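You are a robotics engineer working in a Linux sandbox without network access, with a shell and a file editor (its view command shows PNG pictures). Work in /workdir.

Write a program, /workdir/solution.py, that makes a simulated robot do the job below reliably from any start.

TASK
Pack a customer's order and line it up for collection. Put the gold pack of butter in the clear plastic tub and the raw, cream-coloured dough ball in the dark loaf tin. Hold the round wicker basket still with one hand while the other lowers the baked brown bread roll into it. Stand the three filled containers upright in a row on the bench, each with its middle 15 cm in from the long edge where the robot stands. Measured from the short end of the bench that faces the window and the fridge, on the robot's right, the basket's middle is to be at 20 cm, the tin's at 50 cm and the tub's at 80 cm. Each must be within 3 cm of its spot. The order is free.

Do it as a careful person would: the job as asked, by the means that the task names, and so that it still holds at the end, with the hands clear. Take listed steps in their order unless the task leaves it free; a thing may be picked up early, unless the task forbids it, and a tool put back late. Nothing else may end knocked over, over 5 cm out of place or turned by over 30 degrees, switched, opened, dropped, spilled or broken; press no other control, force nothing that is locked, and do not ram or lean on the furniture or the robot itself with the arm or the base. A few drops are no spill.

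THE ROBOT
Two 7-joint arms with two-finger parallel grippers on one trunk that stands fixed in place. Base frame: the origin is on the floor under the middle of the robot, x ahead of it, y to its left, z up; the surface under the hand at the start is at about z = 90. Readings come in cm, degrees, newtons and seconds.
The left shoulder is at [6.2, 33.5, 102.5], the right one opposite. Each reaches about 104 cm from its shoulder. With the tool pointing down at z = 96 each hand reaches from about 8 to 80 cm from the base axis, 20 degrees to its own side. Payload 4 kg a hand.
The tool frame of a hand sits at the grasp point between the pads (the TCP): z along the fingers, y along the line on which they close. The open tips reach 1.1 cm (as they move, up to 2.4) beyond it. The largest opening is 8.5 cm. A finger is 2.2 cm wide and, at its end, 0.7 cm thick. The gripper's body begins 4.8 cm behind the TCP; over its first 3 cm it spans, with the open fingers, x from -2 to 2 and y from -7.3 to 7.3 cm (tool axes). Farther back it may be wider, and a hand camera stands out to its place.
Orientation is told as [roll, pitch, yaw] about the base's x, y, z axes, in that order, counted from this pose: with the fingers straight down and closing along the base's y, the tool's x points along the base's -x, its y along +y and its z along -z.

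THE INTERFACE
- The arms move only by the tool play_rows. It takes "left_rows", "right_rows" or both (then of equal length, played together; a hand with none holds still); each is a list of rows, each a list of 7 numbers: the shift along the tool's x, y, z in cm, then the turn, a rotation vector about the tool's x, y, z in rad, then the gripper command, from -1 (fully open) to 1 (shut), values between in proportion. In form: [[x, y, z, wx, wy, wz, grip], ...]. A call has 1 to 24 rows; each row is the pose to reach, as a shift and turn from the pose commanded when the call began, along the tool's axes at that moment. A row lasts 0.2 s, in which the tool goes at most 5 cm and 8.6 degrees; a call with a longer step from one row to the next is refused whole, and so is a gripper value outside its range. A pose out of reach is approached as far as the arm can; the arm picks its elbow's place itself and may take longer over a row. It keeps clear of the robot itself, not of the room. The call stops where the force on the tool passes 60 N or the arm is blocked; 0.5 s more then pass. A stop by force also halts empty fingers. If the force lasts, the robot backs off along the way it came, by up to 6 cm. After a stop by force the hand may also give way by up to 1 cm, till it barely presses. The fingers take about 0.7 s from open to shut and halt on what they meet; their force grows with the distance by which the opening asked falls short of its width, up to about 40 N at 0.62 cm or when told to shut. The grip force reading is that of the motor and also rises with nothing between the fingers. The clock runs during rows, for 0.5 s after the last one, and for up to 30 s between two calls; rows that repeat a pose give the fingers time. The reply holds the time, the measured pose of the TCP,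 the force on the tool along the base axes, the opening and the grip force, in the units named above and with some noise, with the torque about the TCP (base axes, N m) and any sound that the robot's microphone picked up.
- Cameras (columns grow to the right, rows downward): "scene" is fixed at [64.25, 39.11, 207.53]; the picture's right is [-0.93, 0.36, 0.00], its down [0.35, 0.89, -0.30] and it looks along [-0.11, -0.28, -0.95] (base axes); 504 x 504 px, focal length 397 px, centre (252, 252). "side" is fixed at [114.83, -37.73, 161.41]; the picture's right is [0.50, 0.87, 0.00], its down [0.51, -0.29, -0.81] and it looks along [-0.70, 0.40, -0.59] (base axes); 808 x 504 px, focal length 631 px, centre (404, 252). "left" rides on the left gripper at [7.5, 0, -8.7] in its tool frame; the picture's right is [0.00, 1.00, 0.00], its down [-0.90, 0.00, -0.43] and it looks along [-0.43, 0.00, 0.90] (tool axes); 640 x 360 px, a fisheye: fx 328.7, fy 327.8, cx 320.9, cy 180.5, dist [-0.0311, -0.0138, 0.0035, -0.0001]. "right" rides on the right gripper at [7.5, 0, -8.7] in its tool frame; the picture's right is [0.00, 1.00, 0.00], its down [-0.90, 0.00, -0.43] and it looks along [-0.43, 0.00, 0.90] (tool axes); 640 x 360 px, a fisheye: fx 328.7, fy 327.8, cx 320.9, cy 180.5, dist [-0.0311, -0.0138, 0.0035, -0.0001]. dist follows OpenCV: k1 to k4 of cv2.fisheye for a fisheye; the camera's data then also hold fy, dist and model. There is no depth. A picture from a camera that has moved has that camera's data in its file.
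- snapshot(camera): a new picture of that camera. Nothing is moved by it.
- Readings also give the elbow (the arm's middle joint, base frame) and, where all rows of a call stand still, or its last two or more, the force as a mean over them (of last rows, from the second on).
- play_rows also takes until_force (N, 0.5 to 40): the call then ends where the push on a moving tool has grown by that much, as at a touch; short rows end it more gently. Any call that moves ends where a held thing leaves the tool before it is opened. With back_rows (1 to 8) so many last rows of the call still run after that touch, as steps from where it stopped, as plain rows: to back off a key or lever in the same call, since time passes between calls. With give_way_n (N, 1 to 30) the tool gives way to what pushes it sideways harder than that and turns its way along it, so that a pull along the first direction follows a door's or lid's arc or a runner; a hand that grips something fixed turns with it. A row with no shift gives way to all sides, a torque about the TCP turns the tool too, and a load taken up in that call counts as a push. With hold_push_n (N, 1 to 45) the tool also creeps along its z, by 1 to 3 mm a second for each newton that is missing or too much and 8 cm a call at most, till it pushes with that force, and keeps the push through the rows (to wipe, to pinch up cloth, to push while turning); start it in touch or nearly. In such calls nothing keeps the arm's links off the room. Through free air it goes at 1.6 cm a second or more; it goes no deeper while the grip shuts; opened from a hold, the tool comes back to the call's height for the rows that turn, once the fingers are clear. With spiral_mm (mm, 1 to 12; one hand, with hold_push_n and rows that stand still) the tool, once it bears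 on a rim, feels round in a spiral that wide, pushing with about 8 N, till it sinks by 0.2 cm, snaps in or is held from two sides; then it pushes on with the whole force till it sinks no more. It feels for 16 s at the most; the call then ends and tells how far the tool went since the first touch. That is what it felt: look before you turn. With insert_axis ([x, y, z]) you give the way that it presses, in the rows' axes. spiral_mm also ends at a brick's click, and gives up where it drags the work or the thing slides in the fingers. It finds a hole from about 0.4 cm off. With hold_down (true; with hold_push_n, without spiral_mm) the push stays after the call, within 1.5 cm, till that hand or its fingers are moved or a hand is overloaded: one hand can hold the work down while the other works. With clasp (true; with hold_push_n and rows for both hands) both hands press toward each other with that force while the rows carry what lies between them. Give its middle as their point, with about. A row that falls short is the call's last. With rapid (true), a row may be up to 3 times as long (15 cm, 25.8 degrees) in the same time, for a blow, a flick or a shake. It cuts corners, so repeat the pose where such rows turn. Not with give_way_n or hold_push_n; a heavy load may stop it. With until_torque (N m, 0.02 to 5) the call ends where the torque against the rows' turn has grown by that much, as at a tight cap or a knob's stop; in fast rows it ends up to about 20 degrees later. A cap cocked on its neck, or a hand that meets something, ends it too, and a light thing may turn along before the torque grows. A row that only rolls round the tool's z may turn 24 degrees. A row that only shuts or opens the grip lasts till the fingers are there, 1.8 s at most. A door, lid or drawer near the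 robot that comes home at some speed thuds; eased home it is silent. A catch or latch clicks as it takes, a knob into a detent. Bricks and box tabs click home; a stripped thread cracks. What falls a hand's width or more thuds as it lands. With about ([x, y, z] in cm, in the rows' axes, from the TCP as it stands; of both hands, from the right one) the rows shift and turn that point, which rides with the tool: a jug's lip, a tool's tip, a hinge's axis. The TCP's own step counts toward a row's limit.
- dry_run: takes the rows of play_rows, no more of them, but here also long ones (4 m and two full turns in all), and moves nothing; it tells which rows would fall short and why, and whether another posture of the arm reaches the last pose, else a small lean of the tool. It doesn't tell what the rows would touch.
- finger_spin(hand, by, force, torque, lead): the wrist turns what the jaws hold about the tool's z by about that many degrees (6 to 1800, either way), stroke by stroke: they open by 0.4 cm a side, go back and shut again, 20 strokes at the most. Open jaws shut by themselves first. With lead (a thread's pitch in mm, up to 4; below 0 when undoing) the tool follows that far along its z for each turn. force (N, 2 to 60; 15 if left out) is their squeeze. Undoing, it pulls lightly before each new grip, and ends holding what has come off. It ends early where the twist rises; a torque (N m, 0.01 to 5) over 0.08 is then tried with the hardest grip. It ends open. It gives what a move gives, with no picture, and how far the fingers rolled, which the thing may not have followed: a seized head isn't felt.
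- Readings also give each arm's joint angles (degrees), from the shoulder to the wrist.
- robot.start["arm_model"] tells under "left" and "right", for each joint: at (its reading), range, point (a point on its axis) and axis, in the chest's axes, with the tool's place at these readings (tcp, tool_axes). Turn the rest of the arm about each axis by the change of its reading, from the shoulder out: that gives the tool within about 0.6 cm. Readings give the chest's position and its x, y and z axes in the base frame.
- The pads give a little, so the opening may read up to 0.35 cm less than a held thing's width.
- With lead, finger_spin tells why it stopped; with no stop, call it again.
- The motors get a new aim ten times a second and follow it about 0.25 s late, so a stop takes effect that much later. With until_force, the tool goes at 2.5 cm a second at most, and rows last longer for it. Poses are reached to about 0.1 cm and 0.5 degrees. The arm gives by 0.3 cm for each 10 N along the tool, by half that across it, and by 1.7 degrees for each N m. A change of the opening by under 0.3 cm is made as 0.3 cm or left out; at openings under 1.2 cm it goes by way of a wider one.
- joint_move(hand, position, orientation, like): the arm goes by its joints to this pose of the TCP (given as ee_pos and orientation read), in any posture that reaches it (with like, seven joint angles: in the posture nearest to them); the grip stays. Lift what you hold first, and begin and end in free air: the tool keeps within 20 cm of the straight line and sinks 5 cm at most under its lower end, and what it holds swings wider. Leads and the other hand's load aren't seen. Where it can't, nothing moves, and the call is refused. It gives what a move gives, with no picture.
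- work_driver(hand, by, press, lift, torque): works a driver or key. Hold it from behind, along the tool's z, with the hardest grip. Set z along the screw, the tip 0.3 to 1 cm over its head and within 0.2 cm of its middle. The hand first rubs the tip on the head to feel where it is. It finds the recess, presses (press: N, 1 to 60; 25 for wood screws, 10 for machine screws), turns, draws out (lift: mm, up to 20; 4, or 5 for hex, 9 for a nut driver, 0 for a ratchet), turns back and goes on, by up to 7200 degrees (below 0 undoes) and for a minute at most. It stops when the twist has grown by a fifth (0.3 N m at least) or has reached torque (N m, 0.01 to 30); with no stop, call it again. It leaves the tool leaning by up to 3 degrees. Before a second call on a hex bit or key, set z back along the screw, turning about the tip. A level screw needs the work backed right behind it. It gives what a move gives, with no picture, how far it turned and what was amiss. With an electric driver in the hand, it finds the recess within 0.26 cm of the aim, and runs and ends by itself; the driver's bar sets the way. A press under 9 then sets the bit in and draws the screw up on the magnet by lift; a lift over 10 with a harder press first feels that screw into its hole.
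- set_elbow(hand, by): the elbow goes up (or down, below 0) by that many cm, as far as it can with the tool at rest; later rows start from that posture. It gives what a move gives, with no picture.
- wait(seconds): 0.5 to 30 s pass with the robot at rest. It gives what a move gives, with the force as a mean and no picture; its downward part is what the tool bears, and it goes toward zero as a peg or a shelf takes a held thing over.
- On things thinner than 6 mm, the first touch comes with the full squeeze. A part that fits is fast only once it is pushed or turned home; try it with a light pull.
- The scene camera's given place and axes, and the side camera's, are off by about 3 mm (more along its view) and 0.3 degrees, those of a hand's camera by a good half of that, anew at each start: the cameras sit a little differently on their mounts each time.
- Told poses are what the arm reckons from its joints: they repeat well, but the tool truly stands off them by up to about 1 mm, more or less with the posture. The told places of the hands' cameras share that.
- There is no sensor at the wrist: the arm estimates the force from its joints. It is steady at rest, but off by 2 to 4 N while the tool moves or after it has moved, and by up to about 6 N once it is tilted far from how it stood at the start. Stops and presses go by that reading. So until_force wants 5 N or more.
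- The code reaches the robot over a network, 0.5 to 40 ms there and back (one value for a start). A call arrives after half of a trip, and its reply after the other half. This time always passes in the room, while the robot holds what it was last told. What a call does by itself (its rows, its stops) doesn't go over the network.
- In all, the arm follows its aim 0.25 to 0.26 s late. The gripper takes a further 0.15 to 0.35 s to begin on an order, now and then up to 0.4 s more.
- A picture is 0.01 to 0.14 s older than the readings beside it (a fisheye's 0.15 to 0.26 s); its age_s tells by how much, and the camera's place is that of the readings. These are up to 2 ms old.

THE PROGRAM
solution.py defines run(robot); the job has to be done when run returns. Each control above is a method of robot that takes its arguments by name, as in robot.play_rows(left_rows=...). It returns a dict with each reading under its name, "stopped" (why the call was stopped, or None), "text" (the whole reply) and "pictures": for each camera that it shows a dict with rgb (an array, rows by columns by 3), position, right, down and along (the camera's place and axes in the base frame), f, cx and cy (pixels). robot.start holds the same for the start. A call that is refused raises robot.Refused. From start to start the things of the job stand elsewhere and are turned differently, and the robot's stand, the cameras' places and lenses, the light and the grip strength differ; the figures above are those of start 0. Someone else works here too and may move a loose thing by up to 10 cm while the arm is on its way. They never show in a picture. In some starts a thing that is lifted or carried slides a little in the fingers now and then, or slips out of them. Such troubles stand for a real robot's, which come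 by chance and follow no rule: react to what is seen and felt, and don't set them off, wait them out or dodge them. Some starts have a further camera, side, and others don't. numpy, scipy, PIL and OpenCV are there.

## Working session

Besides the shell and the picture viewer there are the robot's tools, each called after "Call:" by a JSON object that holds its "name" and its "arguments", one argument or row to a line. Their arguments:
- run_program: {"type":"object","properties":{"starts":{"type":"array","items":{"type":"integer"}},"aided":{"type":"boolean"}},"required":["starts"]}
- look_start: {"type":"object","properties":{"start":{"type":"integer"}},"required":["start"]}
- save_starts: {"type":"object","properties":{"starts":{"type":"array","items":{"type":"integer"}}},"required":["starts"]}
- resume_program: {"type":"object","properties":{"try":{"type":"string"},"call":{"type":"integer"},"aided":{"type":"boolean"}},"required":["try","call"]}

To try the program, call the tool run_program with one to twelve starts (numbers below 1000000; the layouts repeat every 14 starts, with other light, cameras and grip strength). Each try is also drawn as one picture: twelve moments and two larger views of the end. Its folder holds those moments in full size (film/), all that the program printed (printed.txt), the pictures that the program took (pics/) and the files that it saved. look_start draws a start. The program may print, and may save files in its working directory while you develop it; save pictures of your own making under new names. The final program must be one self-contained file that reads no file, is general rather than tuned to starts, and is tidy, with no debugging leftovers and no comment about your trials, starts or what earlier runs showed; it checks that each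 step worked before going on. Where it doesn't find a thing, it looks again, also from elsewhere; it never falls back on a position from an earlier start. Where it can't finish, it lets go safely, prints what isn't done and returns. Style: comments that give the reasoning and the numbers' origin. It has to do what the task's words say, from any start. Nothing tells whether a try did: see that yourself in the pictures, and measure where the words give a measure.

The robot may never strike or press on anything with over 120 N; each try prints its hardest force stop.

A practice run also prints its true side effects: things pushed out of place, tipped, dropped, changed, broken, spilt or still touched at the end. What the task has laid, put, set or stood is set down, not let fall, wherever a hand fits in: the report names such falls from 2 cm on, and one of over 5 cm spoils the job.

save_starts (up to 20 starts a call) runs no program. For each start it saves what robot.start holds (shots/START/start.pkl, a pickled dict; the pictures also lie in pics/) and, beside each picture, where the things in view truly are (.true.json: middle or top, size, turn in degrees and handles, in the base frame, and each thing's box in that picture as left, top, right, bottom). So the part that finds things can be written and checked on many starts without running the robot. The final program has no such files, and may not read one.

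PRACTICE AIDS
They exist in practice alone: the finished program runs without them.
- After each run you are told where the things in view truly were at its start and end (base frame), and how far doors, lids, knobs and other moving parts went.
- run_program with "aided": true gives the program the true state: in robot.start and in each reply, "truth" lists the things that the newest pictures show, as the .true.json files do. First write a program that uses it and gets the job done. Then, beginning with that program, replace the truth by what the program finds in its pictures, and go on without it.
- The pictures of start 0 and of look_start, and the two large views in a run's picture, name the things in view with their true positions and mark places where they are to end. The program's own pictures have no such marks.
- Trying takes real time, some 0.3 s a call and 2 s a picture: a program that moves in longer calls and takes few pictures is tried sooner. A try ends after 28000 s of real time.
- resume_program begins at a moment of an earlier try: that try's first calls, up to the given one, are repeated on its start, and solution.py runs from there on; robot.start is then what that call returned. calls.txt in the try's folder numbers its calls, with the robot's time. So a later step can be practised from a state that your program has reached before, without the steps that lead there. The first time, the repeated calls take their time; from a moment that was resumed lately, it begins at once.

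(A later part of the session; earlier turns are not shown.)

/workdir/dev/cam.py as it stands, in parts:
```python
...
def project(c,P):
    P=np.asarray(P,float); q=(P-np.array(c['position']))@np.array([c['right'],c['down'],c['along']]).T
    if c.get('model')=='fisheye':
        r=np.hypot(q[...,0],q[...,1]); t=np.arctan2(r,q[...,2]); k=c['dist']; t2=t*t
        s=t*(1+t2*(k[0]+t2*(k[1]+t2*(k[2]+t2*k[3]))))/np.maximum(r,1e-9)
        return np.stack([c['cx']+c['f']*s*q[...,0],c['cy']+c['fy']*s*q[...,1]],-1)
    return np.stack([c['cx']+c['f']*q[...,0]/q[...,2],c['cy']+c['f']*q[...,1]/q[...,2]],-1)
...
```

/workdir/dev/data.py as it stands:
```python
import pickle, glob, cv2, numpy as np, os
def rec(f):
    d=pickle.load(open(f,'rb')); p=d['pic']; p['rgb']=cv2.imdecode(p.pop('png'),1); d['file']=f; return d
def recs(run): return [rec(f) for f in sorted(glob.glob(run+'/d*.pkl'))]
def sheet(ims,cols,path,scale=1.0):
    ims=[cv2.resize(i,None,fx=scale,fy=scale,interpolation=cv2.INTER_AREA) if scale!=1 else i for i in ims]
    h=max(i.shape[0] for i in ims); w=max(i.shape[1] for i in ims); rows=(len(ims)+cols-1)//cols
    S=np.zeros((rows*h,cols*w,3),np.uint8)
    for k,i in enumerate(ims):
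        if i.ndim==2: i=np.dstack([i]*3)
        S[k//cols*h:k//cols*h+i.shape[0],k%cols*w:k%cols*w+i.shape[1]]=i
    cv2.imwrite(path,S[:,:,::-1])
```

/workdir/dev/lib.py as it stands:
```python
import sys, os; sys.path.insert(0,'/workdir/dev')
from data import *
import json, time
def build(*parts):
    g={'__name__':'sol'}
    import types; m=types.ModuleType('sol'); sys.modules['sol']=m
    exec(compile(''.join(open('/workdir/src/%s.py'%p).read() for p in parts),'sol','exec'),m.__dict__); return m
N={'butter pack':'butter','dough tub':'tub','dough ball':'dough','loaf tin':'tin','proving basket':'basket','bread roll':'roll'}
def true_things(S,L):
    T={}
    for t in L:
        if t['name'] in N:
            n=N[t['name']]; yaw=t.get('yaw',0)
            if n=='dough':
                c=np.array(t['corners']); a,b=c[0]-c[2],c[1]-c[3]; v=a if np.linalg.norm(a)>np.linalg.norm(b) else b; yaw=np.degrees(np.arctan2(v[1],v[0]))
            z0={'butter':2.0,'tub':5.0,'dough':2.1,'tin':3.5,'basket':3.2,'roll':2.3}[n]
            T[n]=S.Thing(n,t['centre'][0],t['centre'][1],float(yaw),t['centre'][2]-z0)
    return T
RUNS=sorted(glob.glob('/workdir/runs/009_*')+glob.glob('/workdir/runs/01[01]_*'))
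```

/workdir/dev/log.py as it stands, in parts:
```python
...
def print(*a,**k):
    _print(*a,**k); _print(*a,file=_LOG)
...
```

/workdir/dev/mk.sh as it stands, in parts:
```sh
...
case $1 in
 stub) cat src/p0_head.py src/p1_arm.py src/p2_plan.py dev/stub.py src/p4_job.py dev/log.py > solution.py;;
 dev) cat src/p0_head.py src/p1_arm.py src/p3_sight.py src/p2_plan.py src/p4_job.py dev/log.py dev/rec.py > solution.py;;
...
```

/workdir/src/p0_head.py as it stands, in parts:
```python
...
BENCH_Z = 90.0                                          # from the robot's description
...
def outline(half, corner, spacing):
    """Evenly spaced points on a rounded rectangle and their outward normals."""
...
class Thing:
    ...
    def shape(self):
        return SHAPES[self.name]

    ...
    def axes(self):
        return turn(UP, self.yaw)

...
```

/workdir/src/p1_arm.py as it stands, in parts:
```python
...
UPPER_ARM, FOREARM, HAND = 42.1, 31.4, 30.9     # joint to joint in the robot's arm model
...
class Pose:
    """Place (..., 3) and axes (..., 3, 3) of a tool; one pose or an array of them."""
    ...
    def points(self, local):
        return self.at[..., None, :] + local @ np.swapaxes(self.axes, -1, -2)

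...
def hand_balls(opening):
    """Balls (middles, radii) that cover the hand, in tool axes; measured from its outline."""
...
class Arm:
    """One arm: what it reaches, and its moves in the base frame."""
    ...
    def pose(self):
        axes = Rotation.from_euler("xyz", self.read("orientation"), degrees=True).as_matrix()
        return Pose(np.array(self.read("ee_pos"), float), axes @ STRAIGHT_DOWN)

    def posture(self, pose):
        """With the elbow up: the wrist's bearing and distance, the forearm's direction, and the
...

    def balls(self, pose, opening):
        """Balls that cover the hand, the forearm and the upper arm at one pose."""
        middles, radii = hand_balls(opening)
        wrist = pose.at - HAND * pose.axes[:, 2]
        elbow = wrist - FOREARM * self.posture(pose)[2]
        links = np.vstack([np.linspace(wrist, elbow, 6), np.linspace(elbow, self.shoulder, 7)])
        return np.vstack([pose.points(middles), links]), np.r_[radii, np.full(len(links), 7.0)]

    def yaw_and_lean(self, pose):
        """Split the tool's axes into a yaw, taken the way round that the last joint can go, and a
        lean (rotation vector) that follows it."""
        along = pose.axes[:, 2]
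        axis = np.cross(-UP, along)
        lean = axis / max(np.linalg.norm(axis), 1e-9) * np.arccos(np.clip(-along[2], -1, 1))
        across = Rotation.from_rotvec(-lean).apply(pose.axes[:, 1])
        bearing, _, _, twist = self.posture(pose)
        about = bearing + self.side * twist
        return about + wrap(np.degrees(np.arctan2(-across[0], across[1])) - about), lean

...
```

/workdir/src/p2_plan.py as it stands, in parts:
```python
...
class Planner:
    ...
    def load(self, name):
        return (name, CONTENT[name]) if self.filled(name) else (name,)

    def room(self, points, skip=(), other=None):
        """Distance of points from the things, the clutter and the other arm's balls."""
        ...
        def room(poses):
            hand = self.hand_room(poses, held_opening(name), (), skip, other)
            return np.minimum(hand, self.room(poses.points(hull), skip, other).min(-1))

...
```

View /workdir/tmp/a.png

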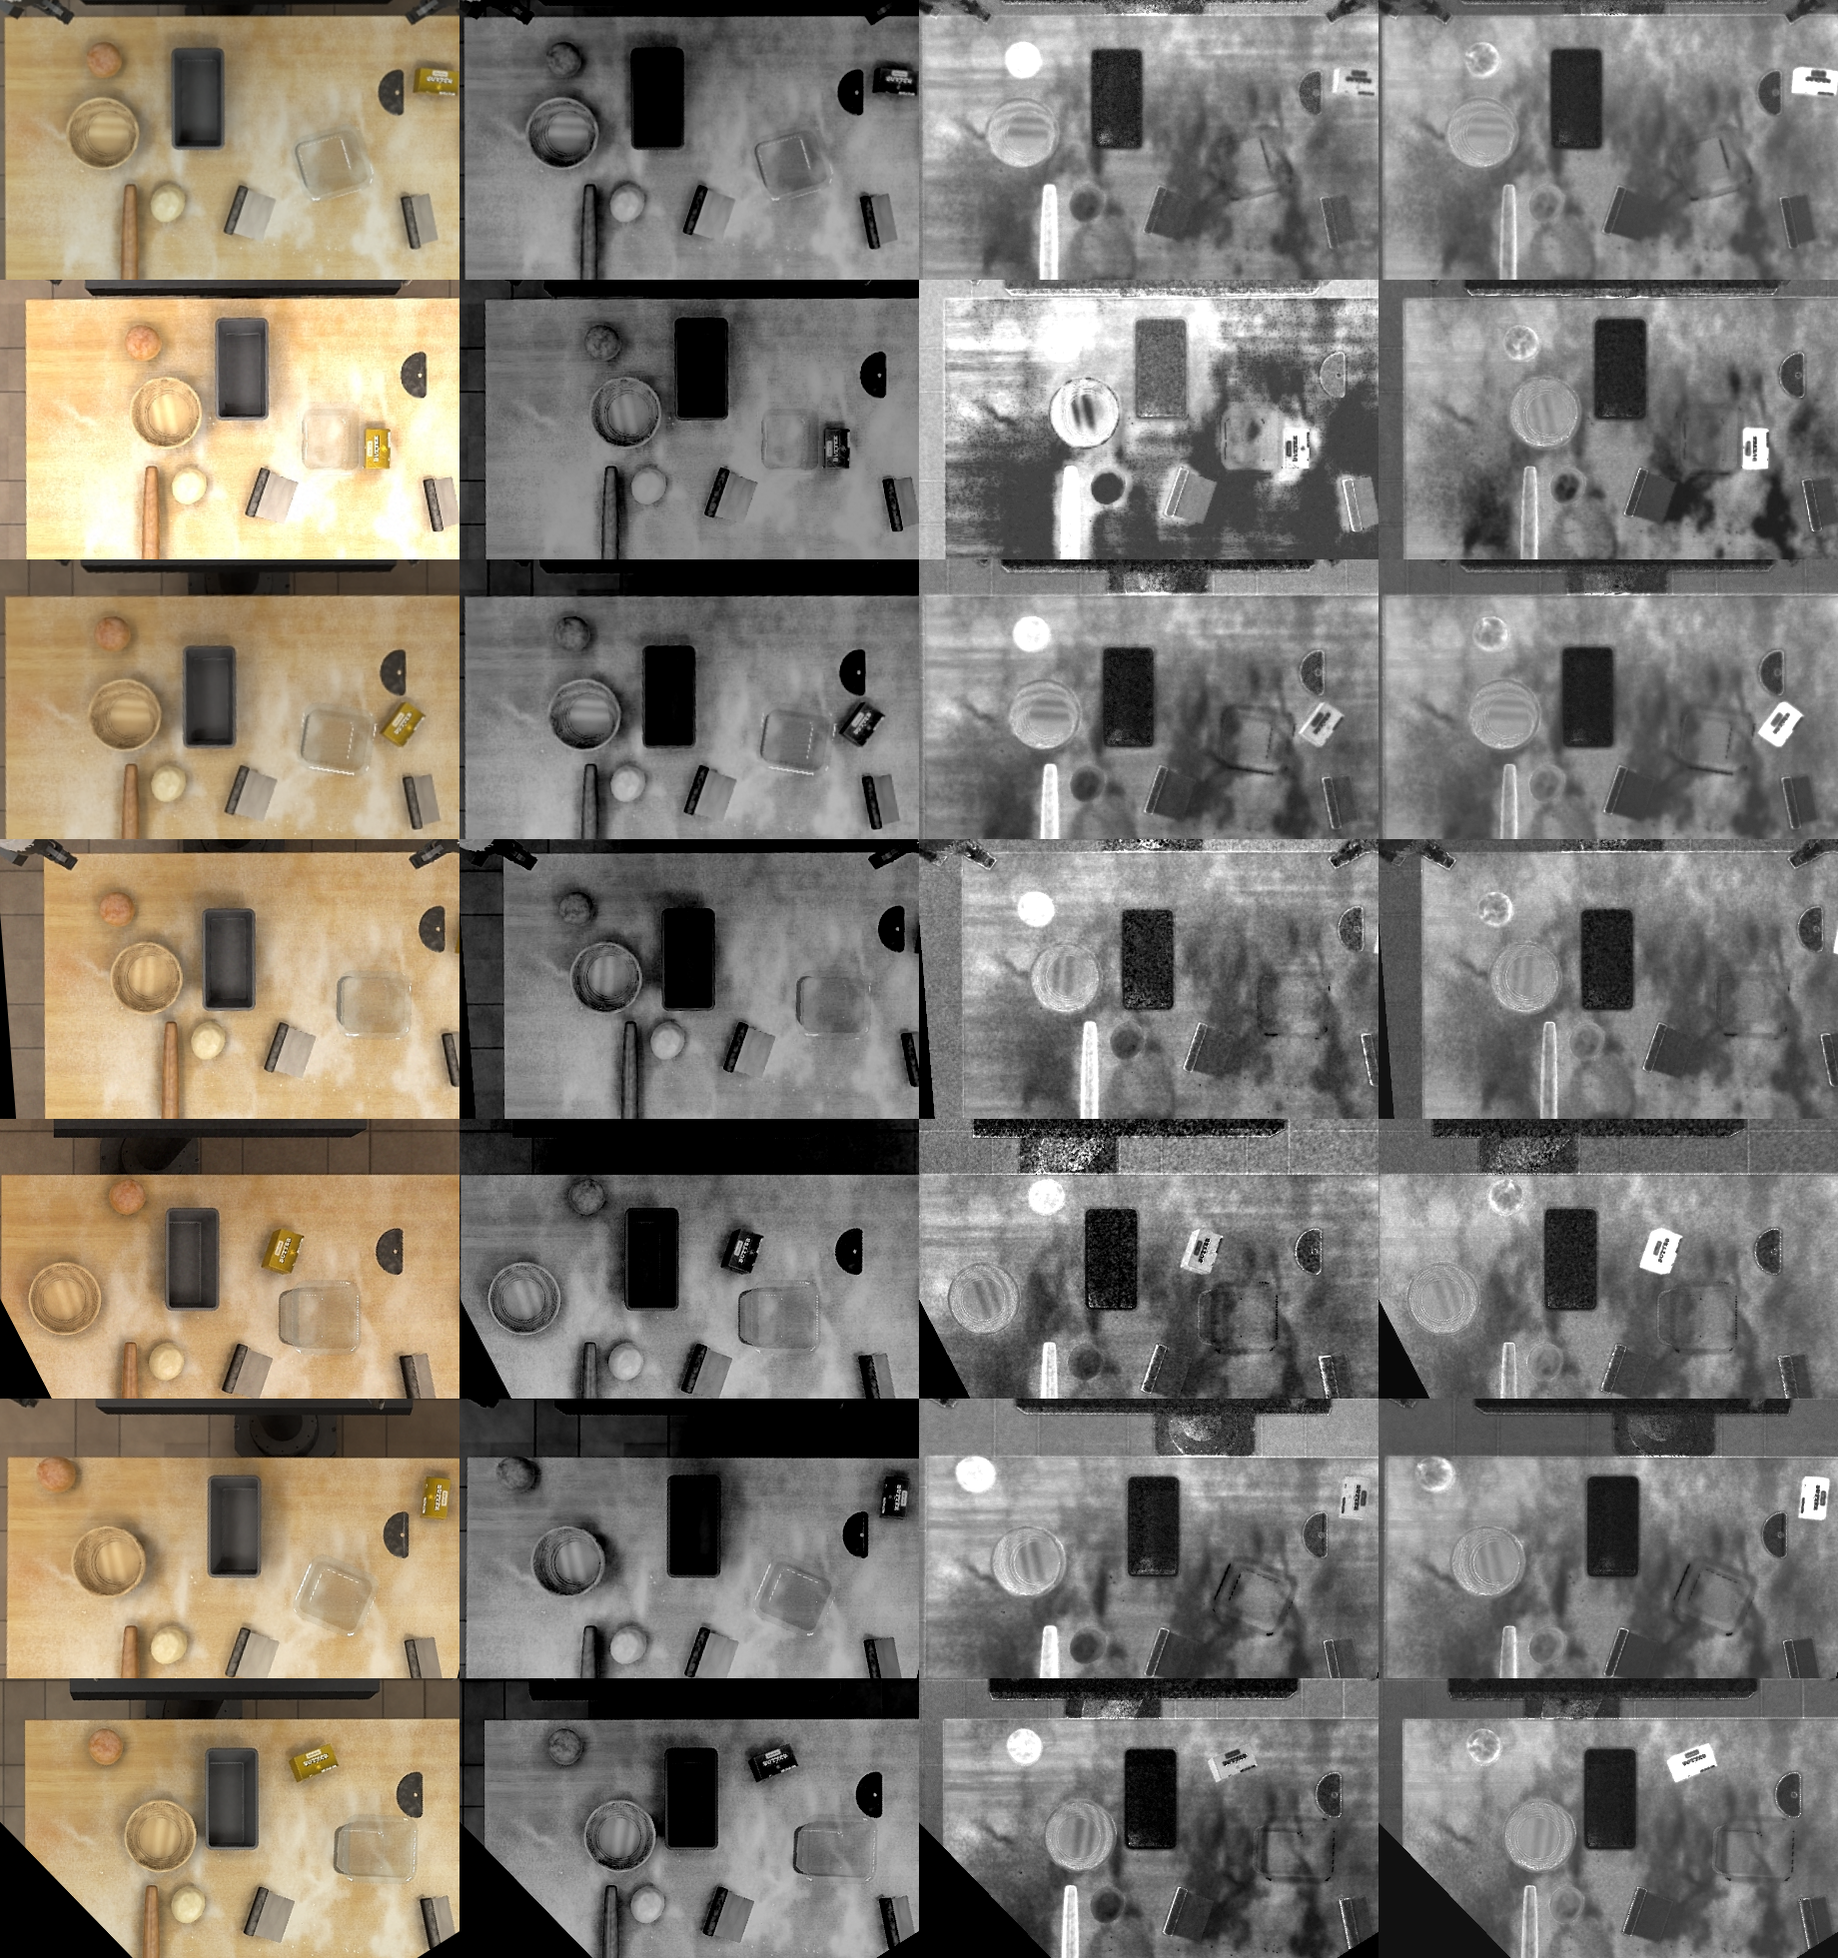

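```bash
cd /workdir && cat > dev/f2.py <<'E'
from lib import *
from cam import project
S=build('p0_head','p1_arm')
RIM={'basket':((8.3,8.3),8.3,6.3),'tin':((12,6.1),1.2,7.0),'tub':((8.4,7.8),3.0,10.0)}
name=sys.argv[1]; rows=[]
first=True
for run in RUNS[::2]:
    R=[d for d in recs(run) if d['tag']=='inspect' and d['name']==name]
    if first: print([t for t in R[0]['truth'] if N.get(t['name'])in(name,'roll','dough')]); first=False
    for d in (R[0],R[1]):
        t=true_things(S,d['truth'])[name]; h,c,z=RIM[name]; p,n=S.outline(h,c,0.07)
        off=np.arange(-2.5,1.5,.05); Q=p[None]+off[:,None,None]*n[None]; P=np.concatenate([Q,np.full(Q.shape[:2]+(1,),z)],-1)@t.axes.T+t.base
        m=project(d['pic'],P).astype(np.float32); im=cv2.remap(d['pic']['rgb'],m[...,0],m[...,1],cv2.INTER_CUBIC)
        if name!='basket':
            g=im.astype(np.float32); 
            if name=='tub': im=np.clip((g-np.median(g[g.sum(-1)>200],0))*2.5+128,0,255).astype(np.uint8)
            else: im=np.clip(g*1.8,0,255).astype(np.uint8)
        im[50,::12]=(255,0,0); im[-2:]=0
        rows.append(im)
sheet(rows,2,'tmp/a_%s.png'%name)
E
for n in tub basket tin; do python3 dev/f2.py $n; done
```

```text
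[{'name': 'dough tub', 'centre': [62.5, 22.4, 95.0], 'size': [17.6, 16.2, 10.0], 'yaw': 106.0, 'tilt': 0, 'foot_top_z': [90.0, 100.0]}, {'name': 'dough ball', 'centre': [73.2, -17.9, 92.1], 'corners': [[73.2, -22.3, 91.6], [77.9, -18.8, 91.6], [73.8, -13.9, 90.9], [68.6, -17.3, 91.5]], 'top_z': 94.8}, {'name': 'bread roll', 'centre': [39.8, -41.2, 92.9], 'corners': [[37.2, -44.9, 92.4], [43.6, -43.4, 92.2], [42.4, -37.6, 92.1], [36.3, -38.6, 91.9]], 'top_z': 96.0}]
[{'name': 'dough ball', 'centre': [73.2, -17.9, 92.1], 'corners': [[73.2, -22.3, 91.6], [77.9, -18.8, 91.6], [73.8, -13.9, 90.9], [68.6, -17.3, 91.5]], 'top_z': 94.8}, {'name': 'proving basket', 'centre': [55.3, -33.4, 93.2], 'size': [17.6, 17.2, 6.3], 'yaw': 91.0, 'tilt': 0, 'foot_top_z': [90.0, 96.3]}, {'name': 'bread roll', 'centre': [36.6, -34.2, 92.3], 'corners': [[34.0, -37.9, 91.8], [40.3, -36.8, 91.7], [39.1, -30.7, 91.2], [32.8, -31.7, 91.6]], 'top_z': 95.4}]
[{'name': 'dough ball', 'centre': [73.2, -17.9, 92.1], 'corners': [[73.2, -22.3, 91.6], [77.9, -18.8, 91.6], [73.8, -13.9, 90.9], [68.6, -17.3, 91.5]], 'top_z': 94.8}, {'name': 'loaf tin', 'centre': [46.9, -9.8, 93.5], 'size': [25.0, 13.0, 7.0], 'yaw': 180.0, 'tilt': 0, 'foot_top_z': [90.0, 97.0]}, {'name': 'bread roll', 'centre': [39.8, -41.2, 92.9], 'corners': [[37.2, -44.9, 92.4], [43.6, -43.4, 92.2], [42.4, -37.6, 92.1], [36.3, -38.6, 91.9]], 'top_z': 96.0}]
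```

View /workdir/tmp/a_tub.png

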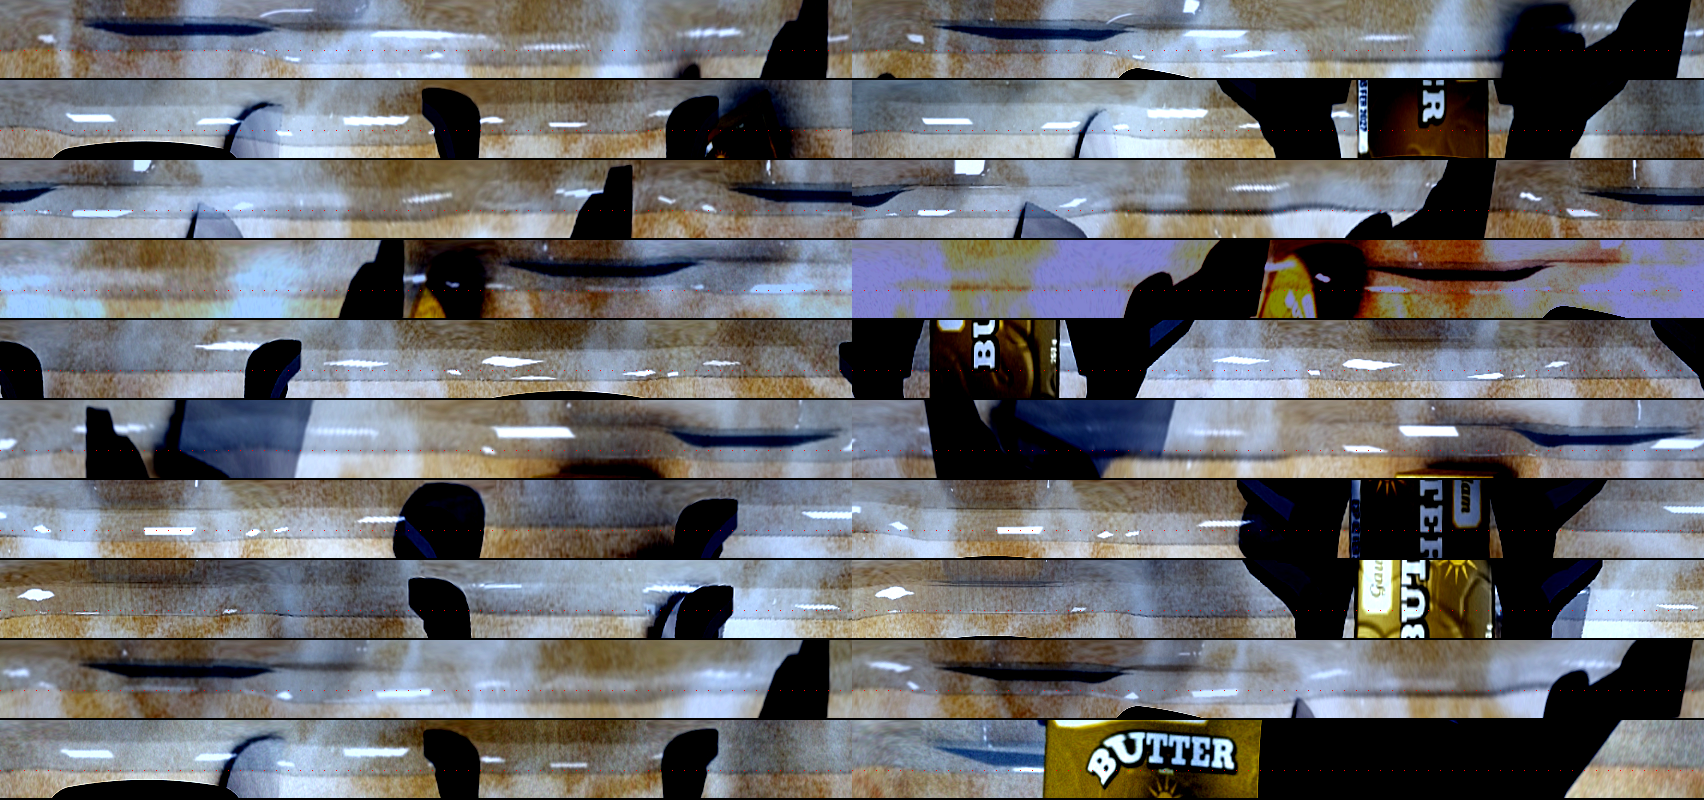

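View /workdir/tmp/a_basket.png

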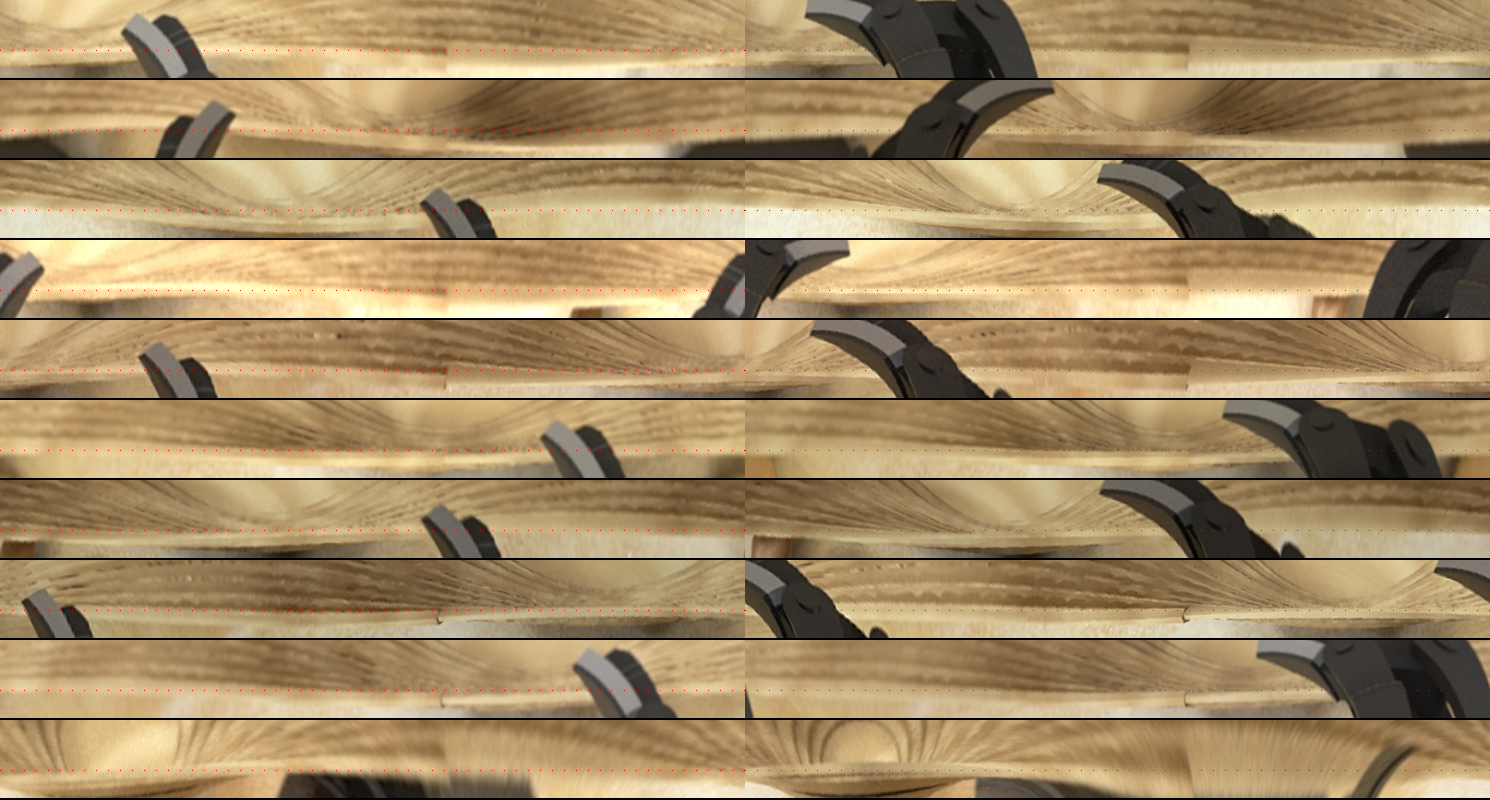

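View /workdir/tmp/a_tin.png

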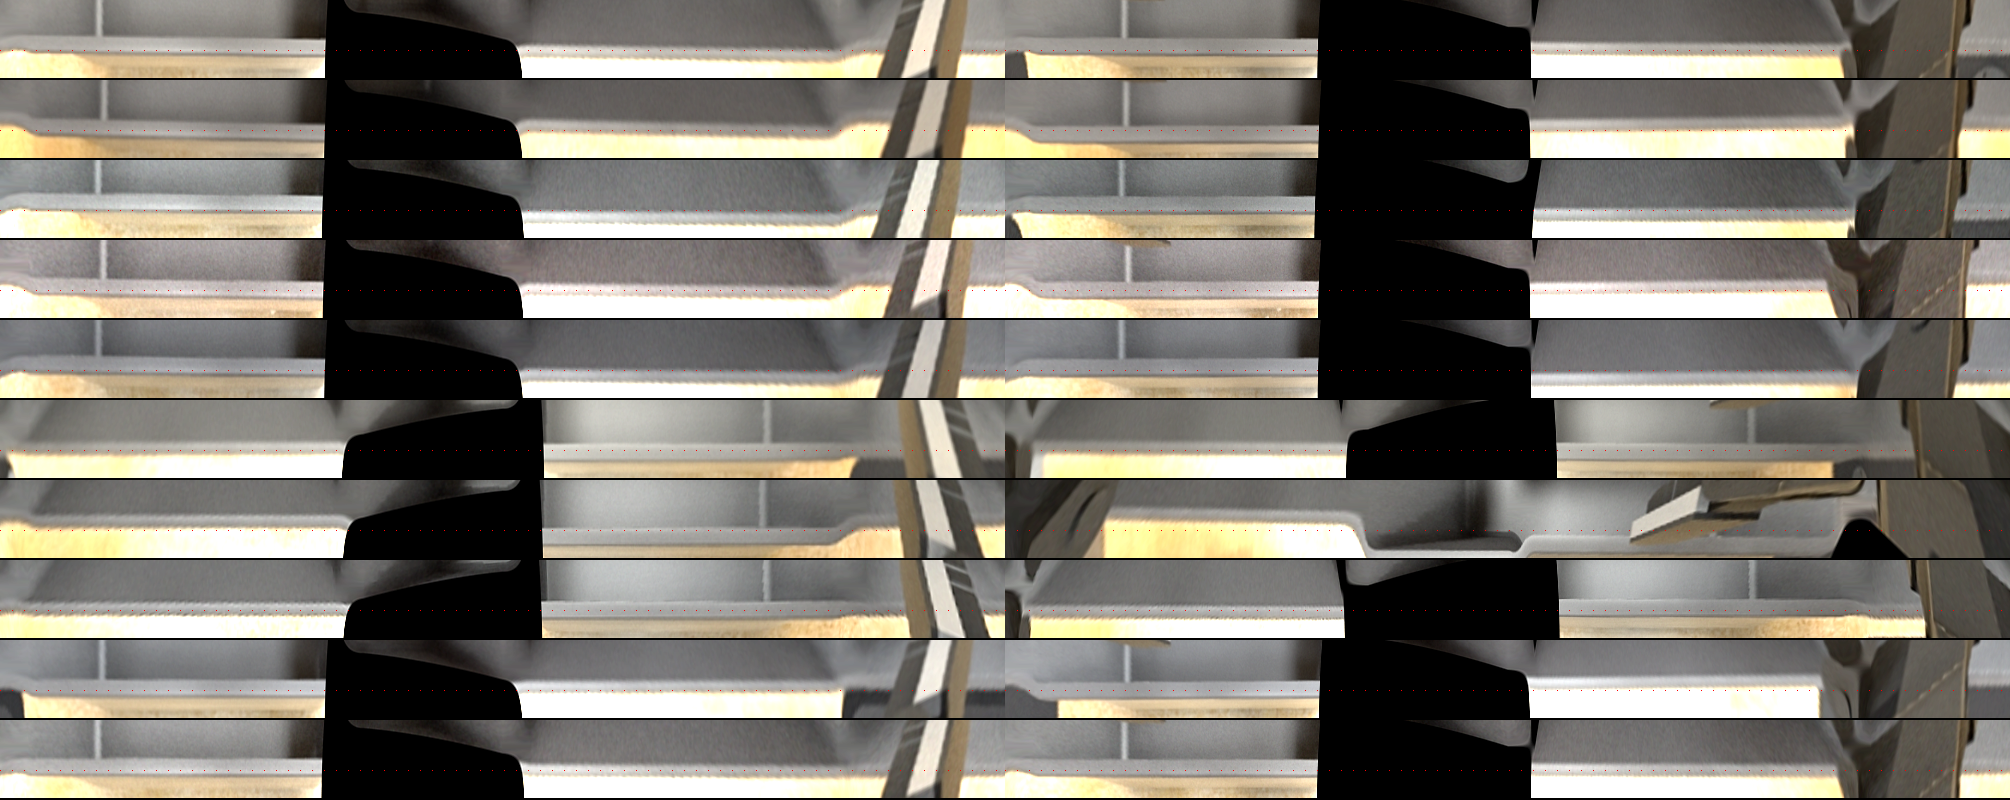

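```bash
cd /workdir && python3 - <<'E'
s=open('src/p1_arm.py').read()
old=s[s.index("    def balls(self, pose, opening):"):s.index("    def yaw_and_lean")]
new='''    def balls(self, pose, opening, elbow=None):
        """Balls that cover the hand, the forearm and the upper arm at one pose."""
        middles, radii = hand_balls(opening)
        wrist = pose.at - HAND * pose.axes[:, 2]
        elbow = wrist - FOREARM * self.posture(pose)[2] if elbow is None else elbow
        links = np.vstack([np.linspace(wrist, elbow, 6), np.linspace(elbow, self.shoulder, 7)])
        return np.vstack([pose.points(middles), links]), np.r_[radii, np.full(len(links), 7.0)]

'''
open('src/p1_arm.py','w').write(s.replace(old,new))
E
cat > src/p3a_view.py <<'E'
# ------------------------------------------------------------------------------------------------
# Pictures
# ------------------------------------------------------------------------------------------------

# Logarithms of R, G and B are mixed into lightness, redness and yellowness. Exposure and colour
# cast then only add a constant, which is taken off by counting from the bench's own colour.
TONES = np.array([[1 / 3, 1 / 3, 1 / 3], [1, -1, 0], [0, 1, -1]], np.float32).T
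FISHEYE_RADIUS = 335    # px; beyond it the picture is black


def grid(xs, ys, z):
    x, y = np.meshgrid(xs, ys, indexing="ij")
    return np.stack([x, y, np.full_like(x, z)], -1)


class View:
    """One picture, to be read at places in the room. The given balls hide what is behind them."""

    def __init__(self, picture, balls):
        self.camera = picture
        self.eye = np.array(picture["position"], float)
        self.axes = np.array([picture[key] for key in ("right", "down", "along")], float).T
        clear = np.ones(picture["rgb"].shape[:2], np.float32)
        if "dist" in picture:
            v, u = np.indices(clear.shape)
            clear[np.hypot(u - picture["cx"], v - picture["cy"]) > FISHEYE_RADIUS] = 0
        middles, radii = balls
        ahead = (middles - self.eye) @ self.axes[:, 2] > radii
        sizes = 1.2 * radii[ahead] / self.pixel_size(middles[ahead]) + 2
        for (u, v), size in zip(self.pixels(middles[ahead]).clip(-9999, 9999), sizes):
            cv2.circle(clear, (round(u), round(v)), round(size), 0, -1)
        # The 8 keeps the grain of dark pixels from growing in the logarithm.
        self.layers = np.dstack([np.log(picture["rgb"].astype(np.float32) + 8) @ TONES, clear])
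        tones, seen = self.read(grid(np.arange(38.0, 90), np.arange(-48.0, 48), BENCH_Z))
        if seen.any():
            wood = seen & (tones[..., 0] > np.percentile(tones[seen, 0], 80) - 0.5)
            self.layers[..., :3] -= np.median(tones[wood], axis=0)

    def pixel_size(self, points):
        return np.linalg.norm(points - self.eye, axis=-1) / self.camera["f"]

    def pixels(self, points):
        camera, rays = self.camera, (points - self.eye) @ self.axes
        if "dist" in camera:
            off = np.maximum(np.hypot(rays[..., 0], rays[..., 1]), 1e-9)
            angle = np.minimum(np.arctan2(off, rays[..., 2]), 1.5)
            scale = angle * np.polyval([*camera["dist"][::-1], 1], angle ** 2) / off
        else:
            scale = 1 / np.maximum(rays[..., 2], 1e-3)
        focal = [camera["f"], camera.get("fy", camera["f"])]
        return rays[..., :2] * scale[..., None] * focal + [camera["cx"], camera["cy"]]

    def read(self, points, blur=0.0):
        """The tones at points (rows, columns, 3), blurred by so many pixels, and which are seen."""
        layers = cv2.GaussianBlur(self.layers, (0, 0), blur) if blur > 0.5 else self.layers
        values = cv2.remap(layers, self.pixels(points).astype(np.float32), None, cv2.INTER_LINEAR)
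        return values[..., :3], values[..., 3] > 0.97
E
cat > dev/f3.py <<'E'
from lib import *
S=build('p0_head','p1_arm','p3a_view')
class FakeRobot:
    start=pickle.load(open('/workdir/shots/0/start.pkl','rb'))
ARMS={n:S.Arm(FakeRobot,n) for n in('left','right')}
def balls(d):
    B=[ARMS[n].balls(S.Pose(a[0],a[1]),a[2],np.array(a[3])) for n,a in d['arms'].items()]
    return np.vstack([b[0] for b in B]),np.concatenate([b[1] for b in B])
if __name__=='__main__':
    R=recs(RUNS[3]); ims=[]
    for d in R[:16]:
        t=time.time(); v=S.View(d['pic'],balls(d)); t=time.time()-t
        im=d['pic']['rgb'].copy(); m=v.layers[...,3]==0; im[m]=(im[m]*.8+np.array([0,50,0])).astype(np.uint8); ims.append(im)
    print(t); sheet(ims,4,'tmp/a.png',.7)
E
python3 dev/f3.py
```

```text
0.007749795913696289
```

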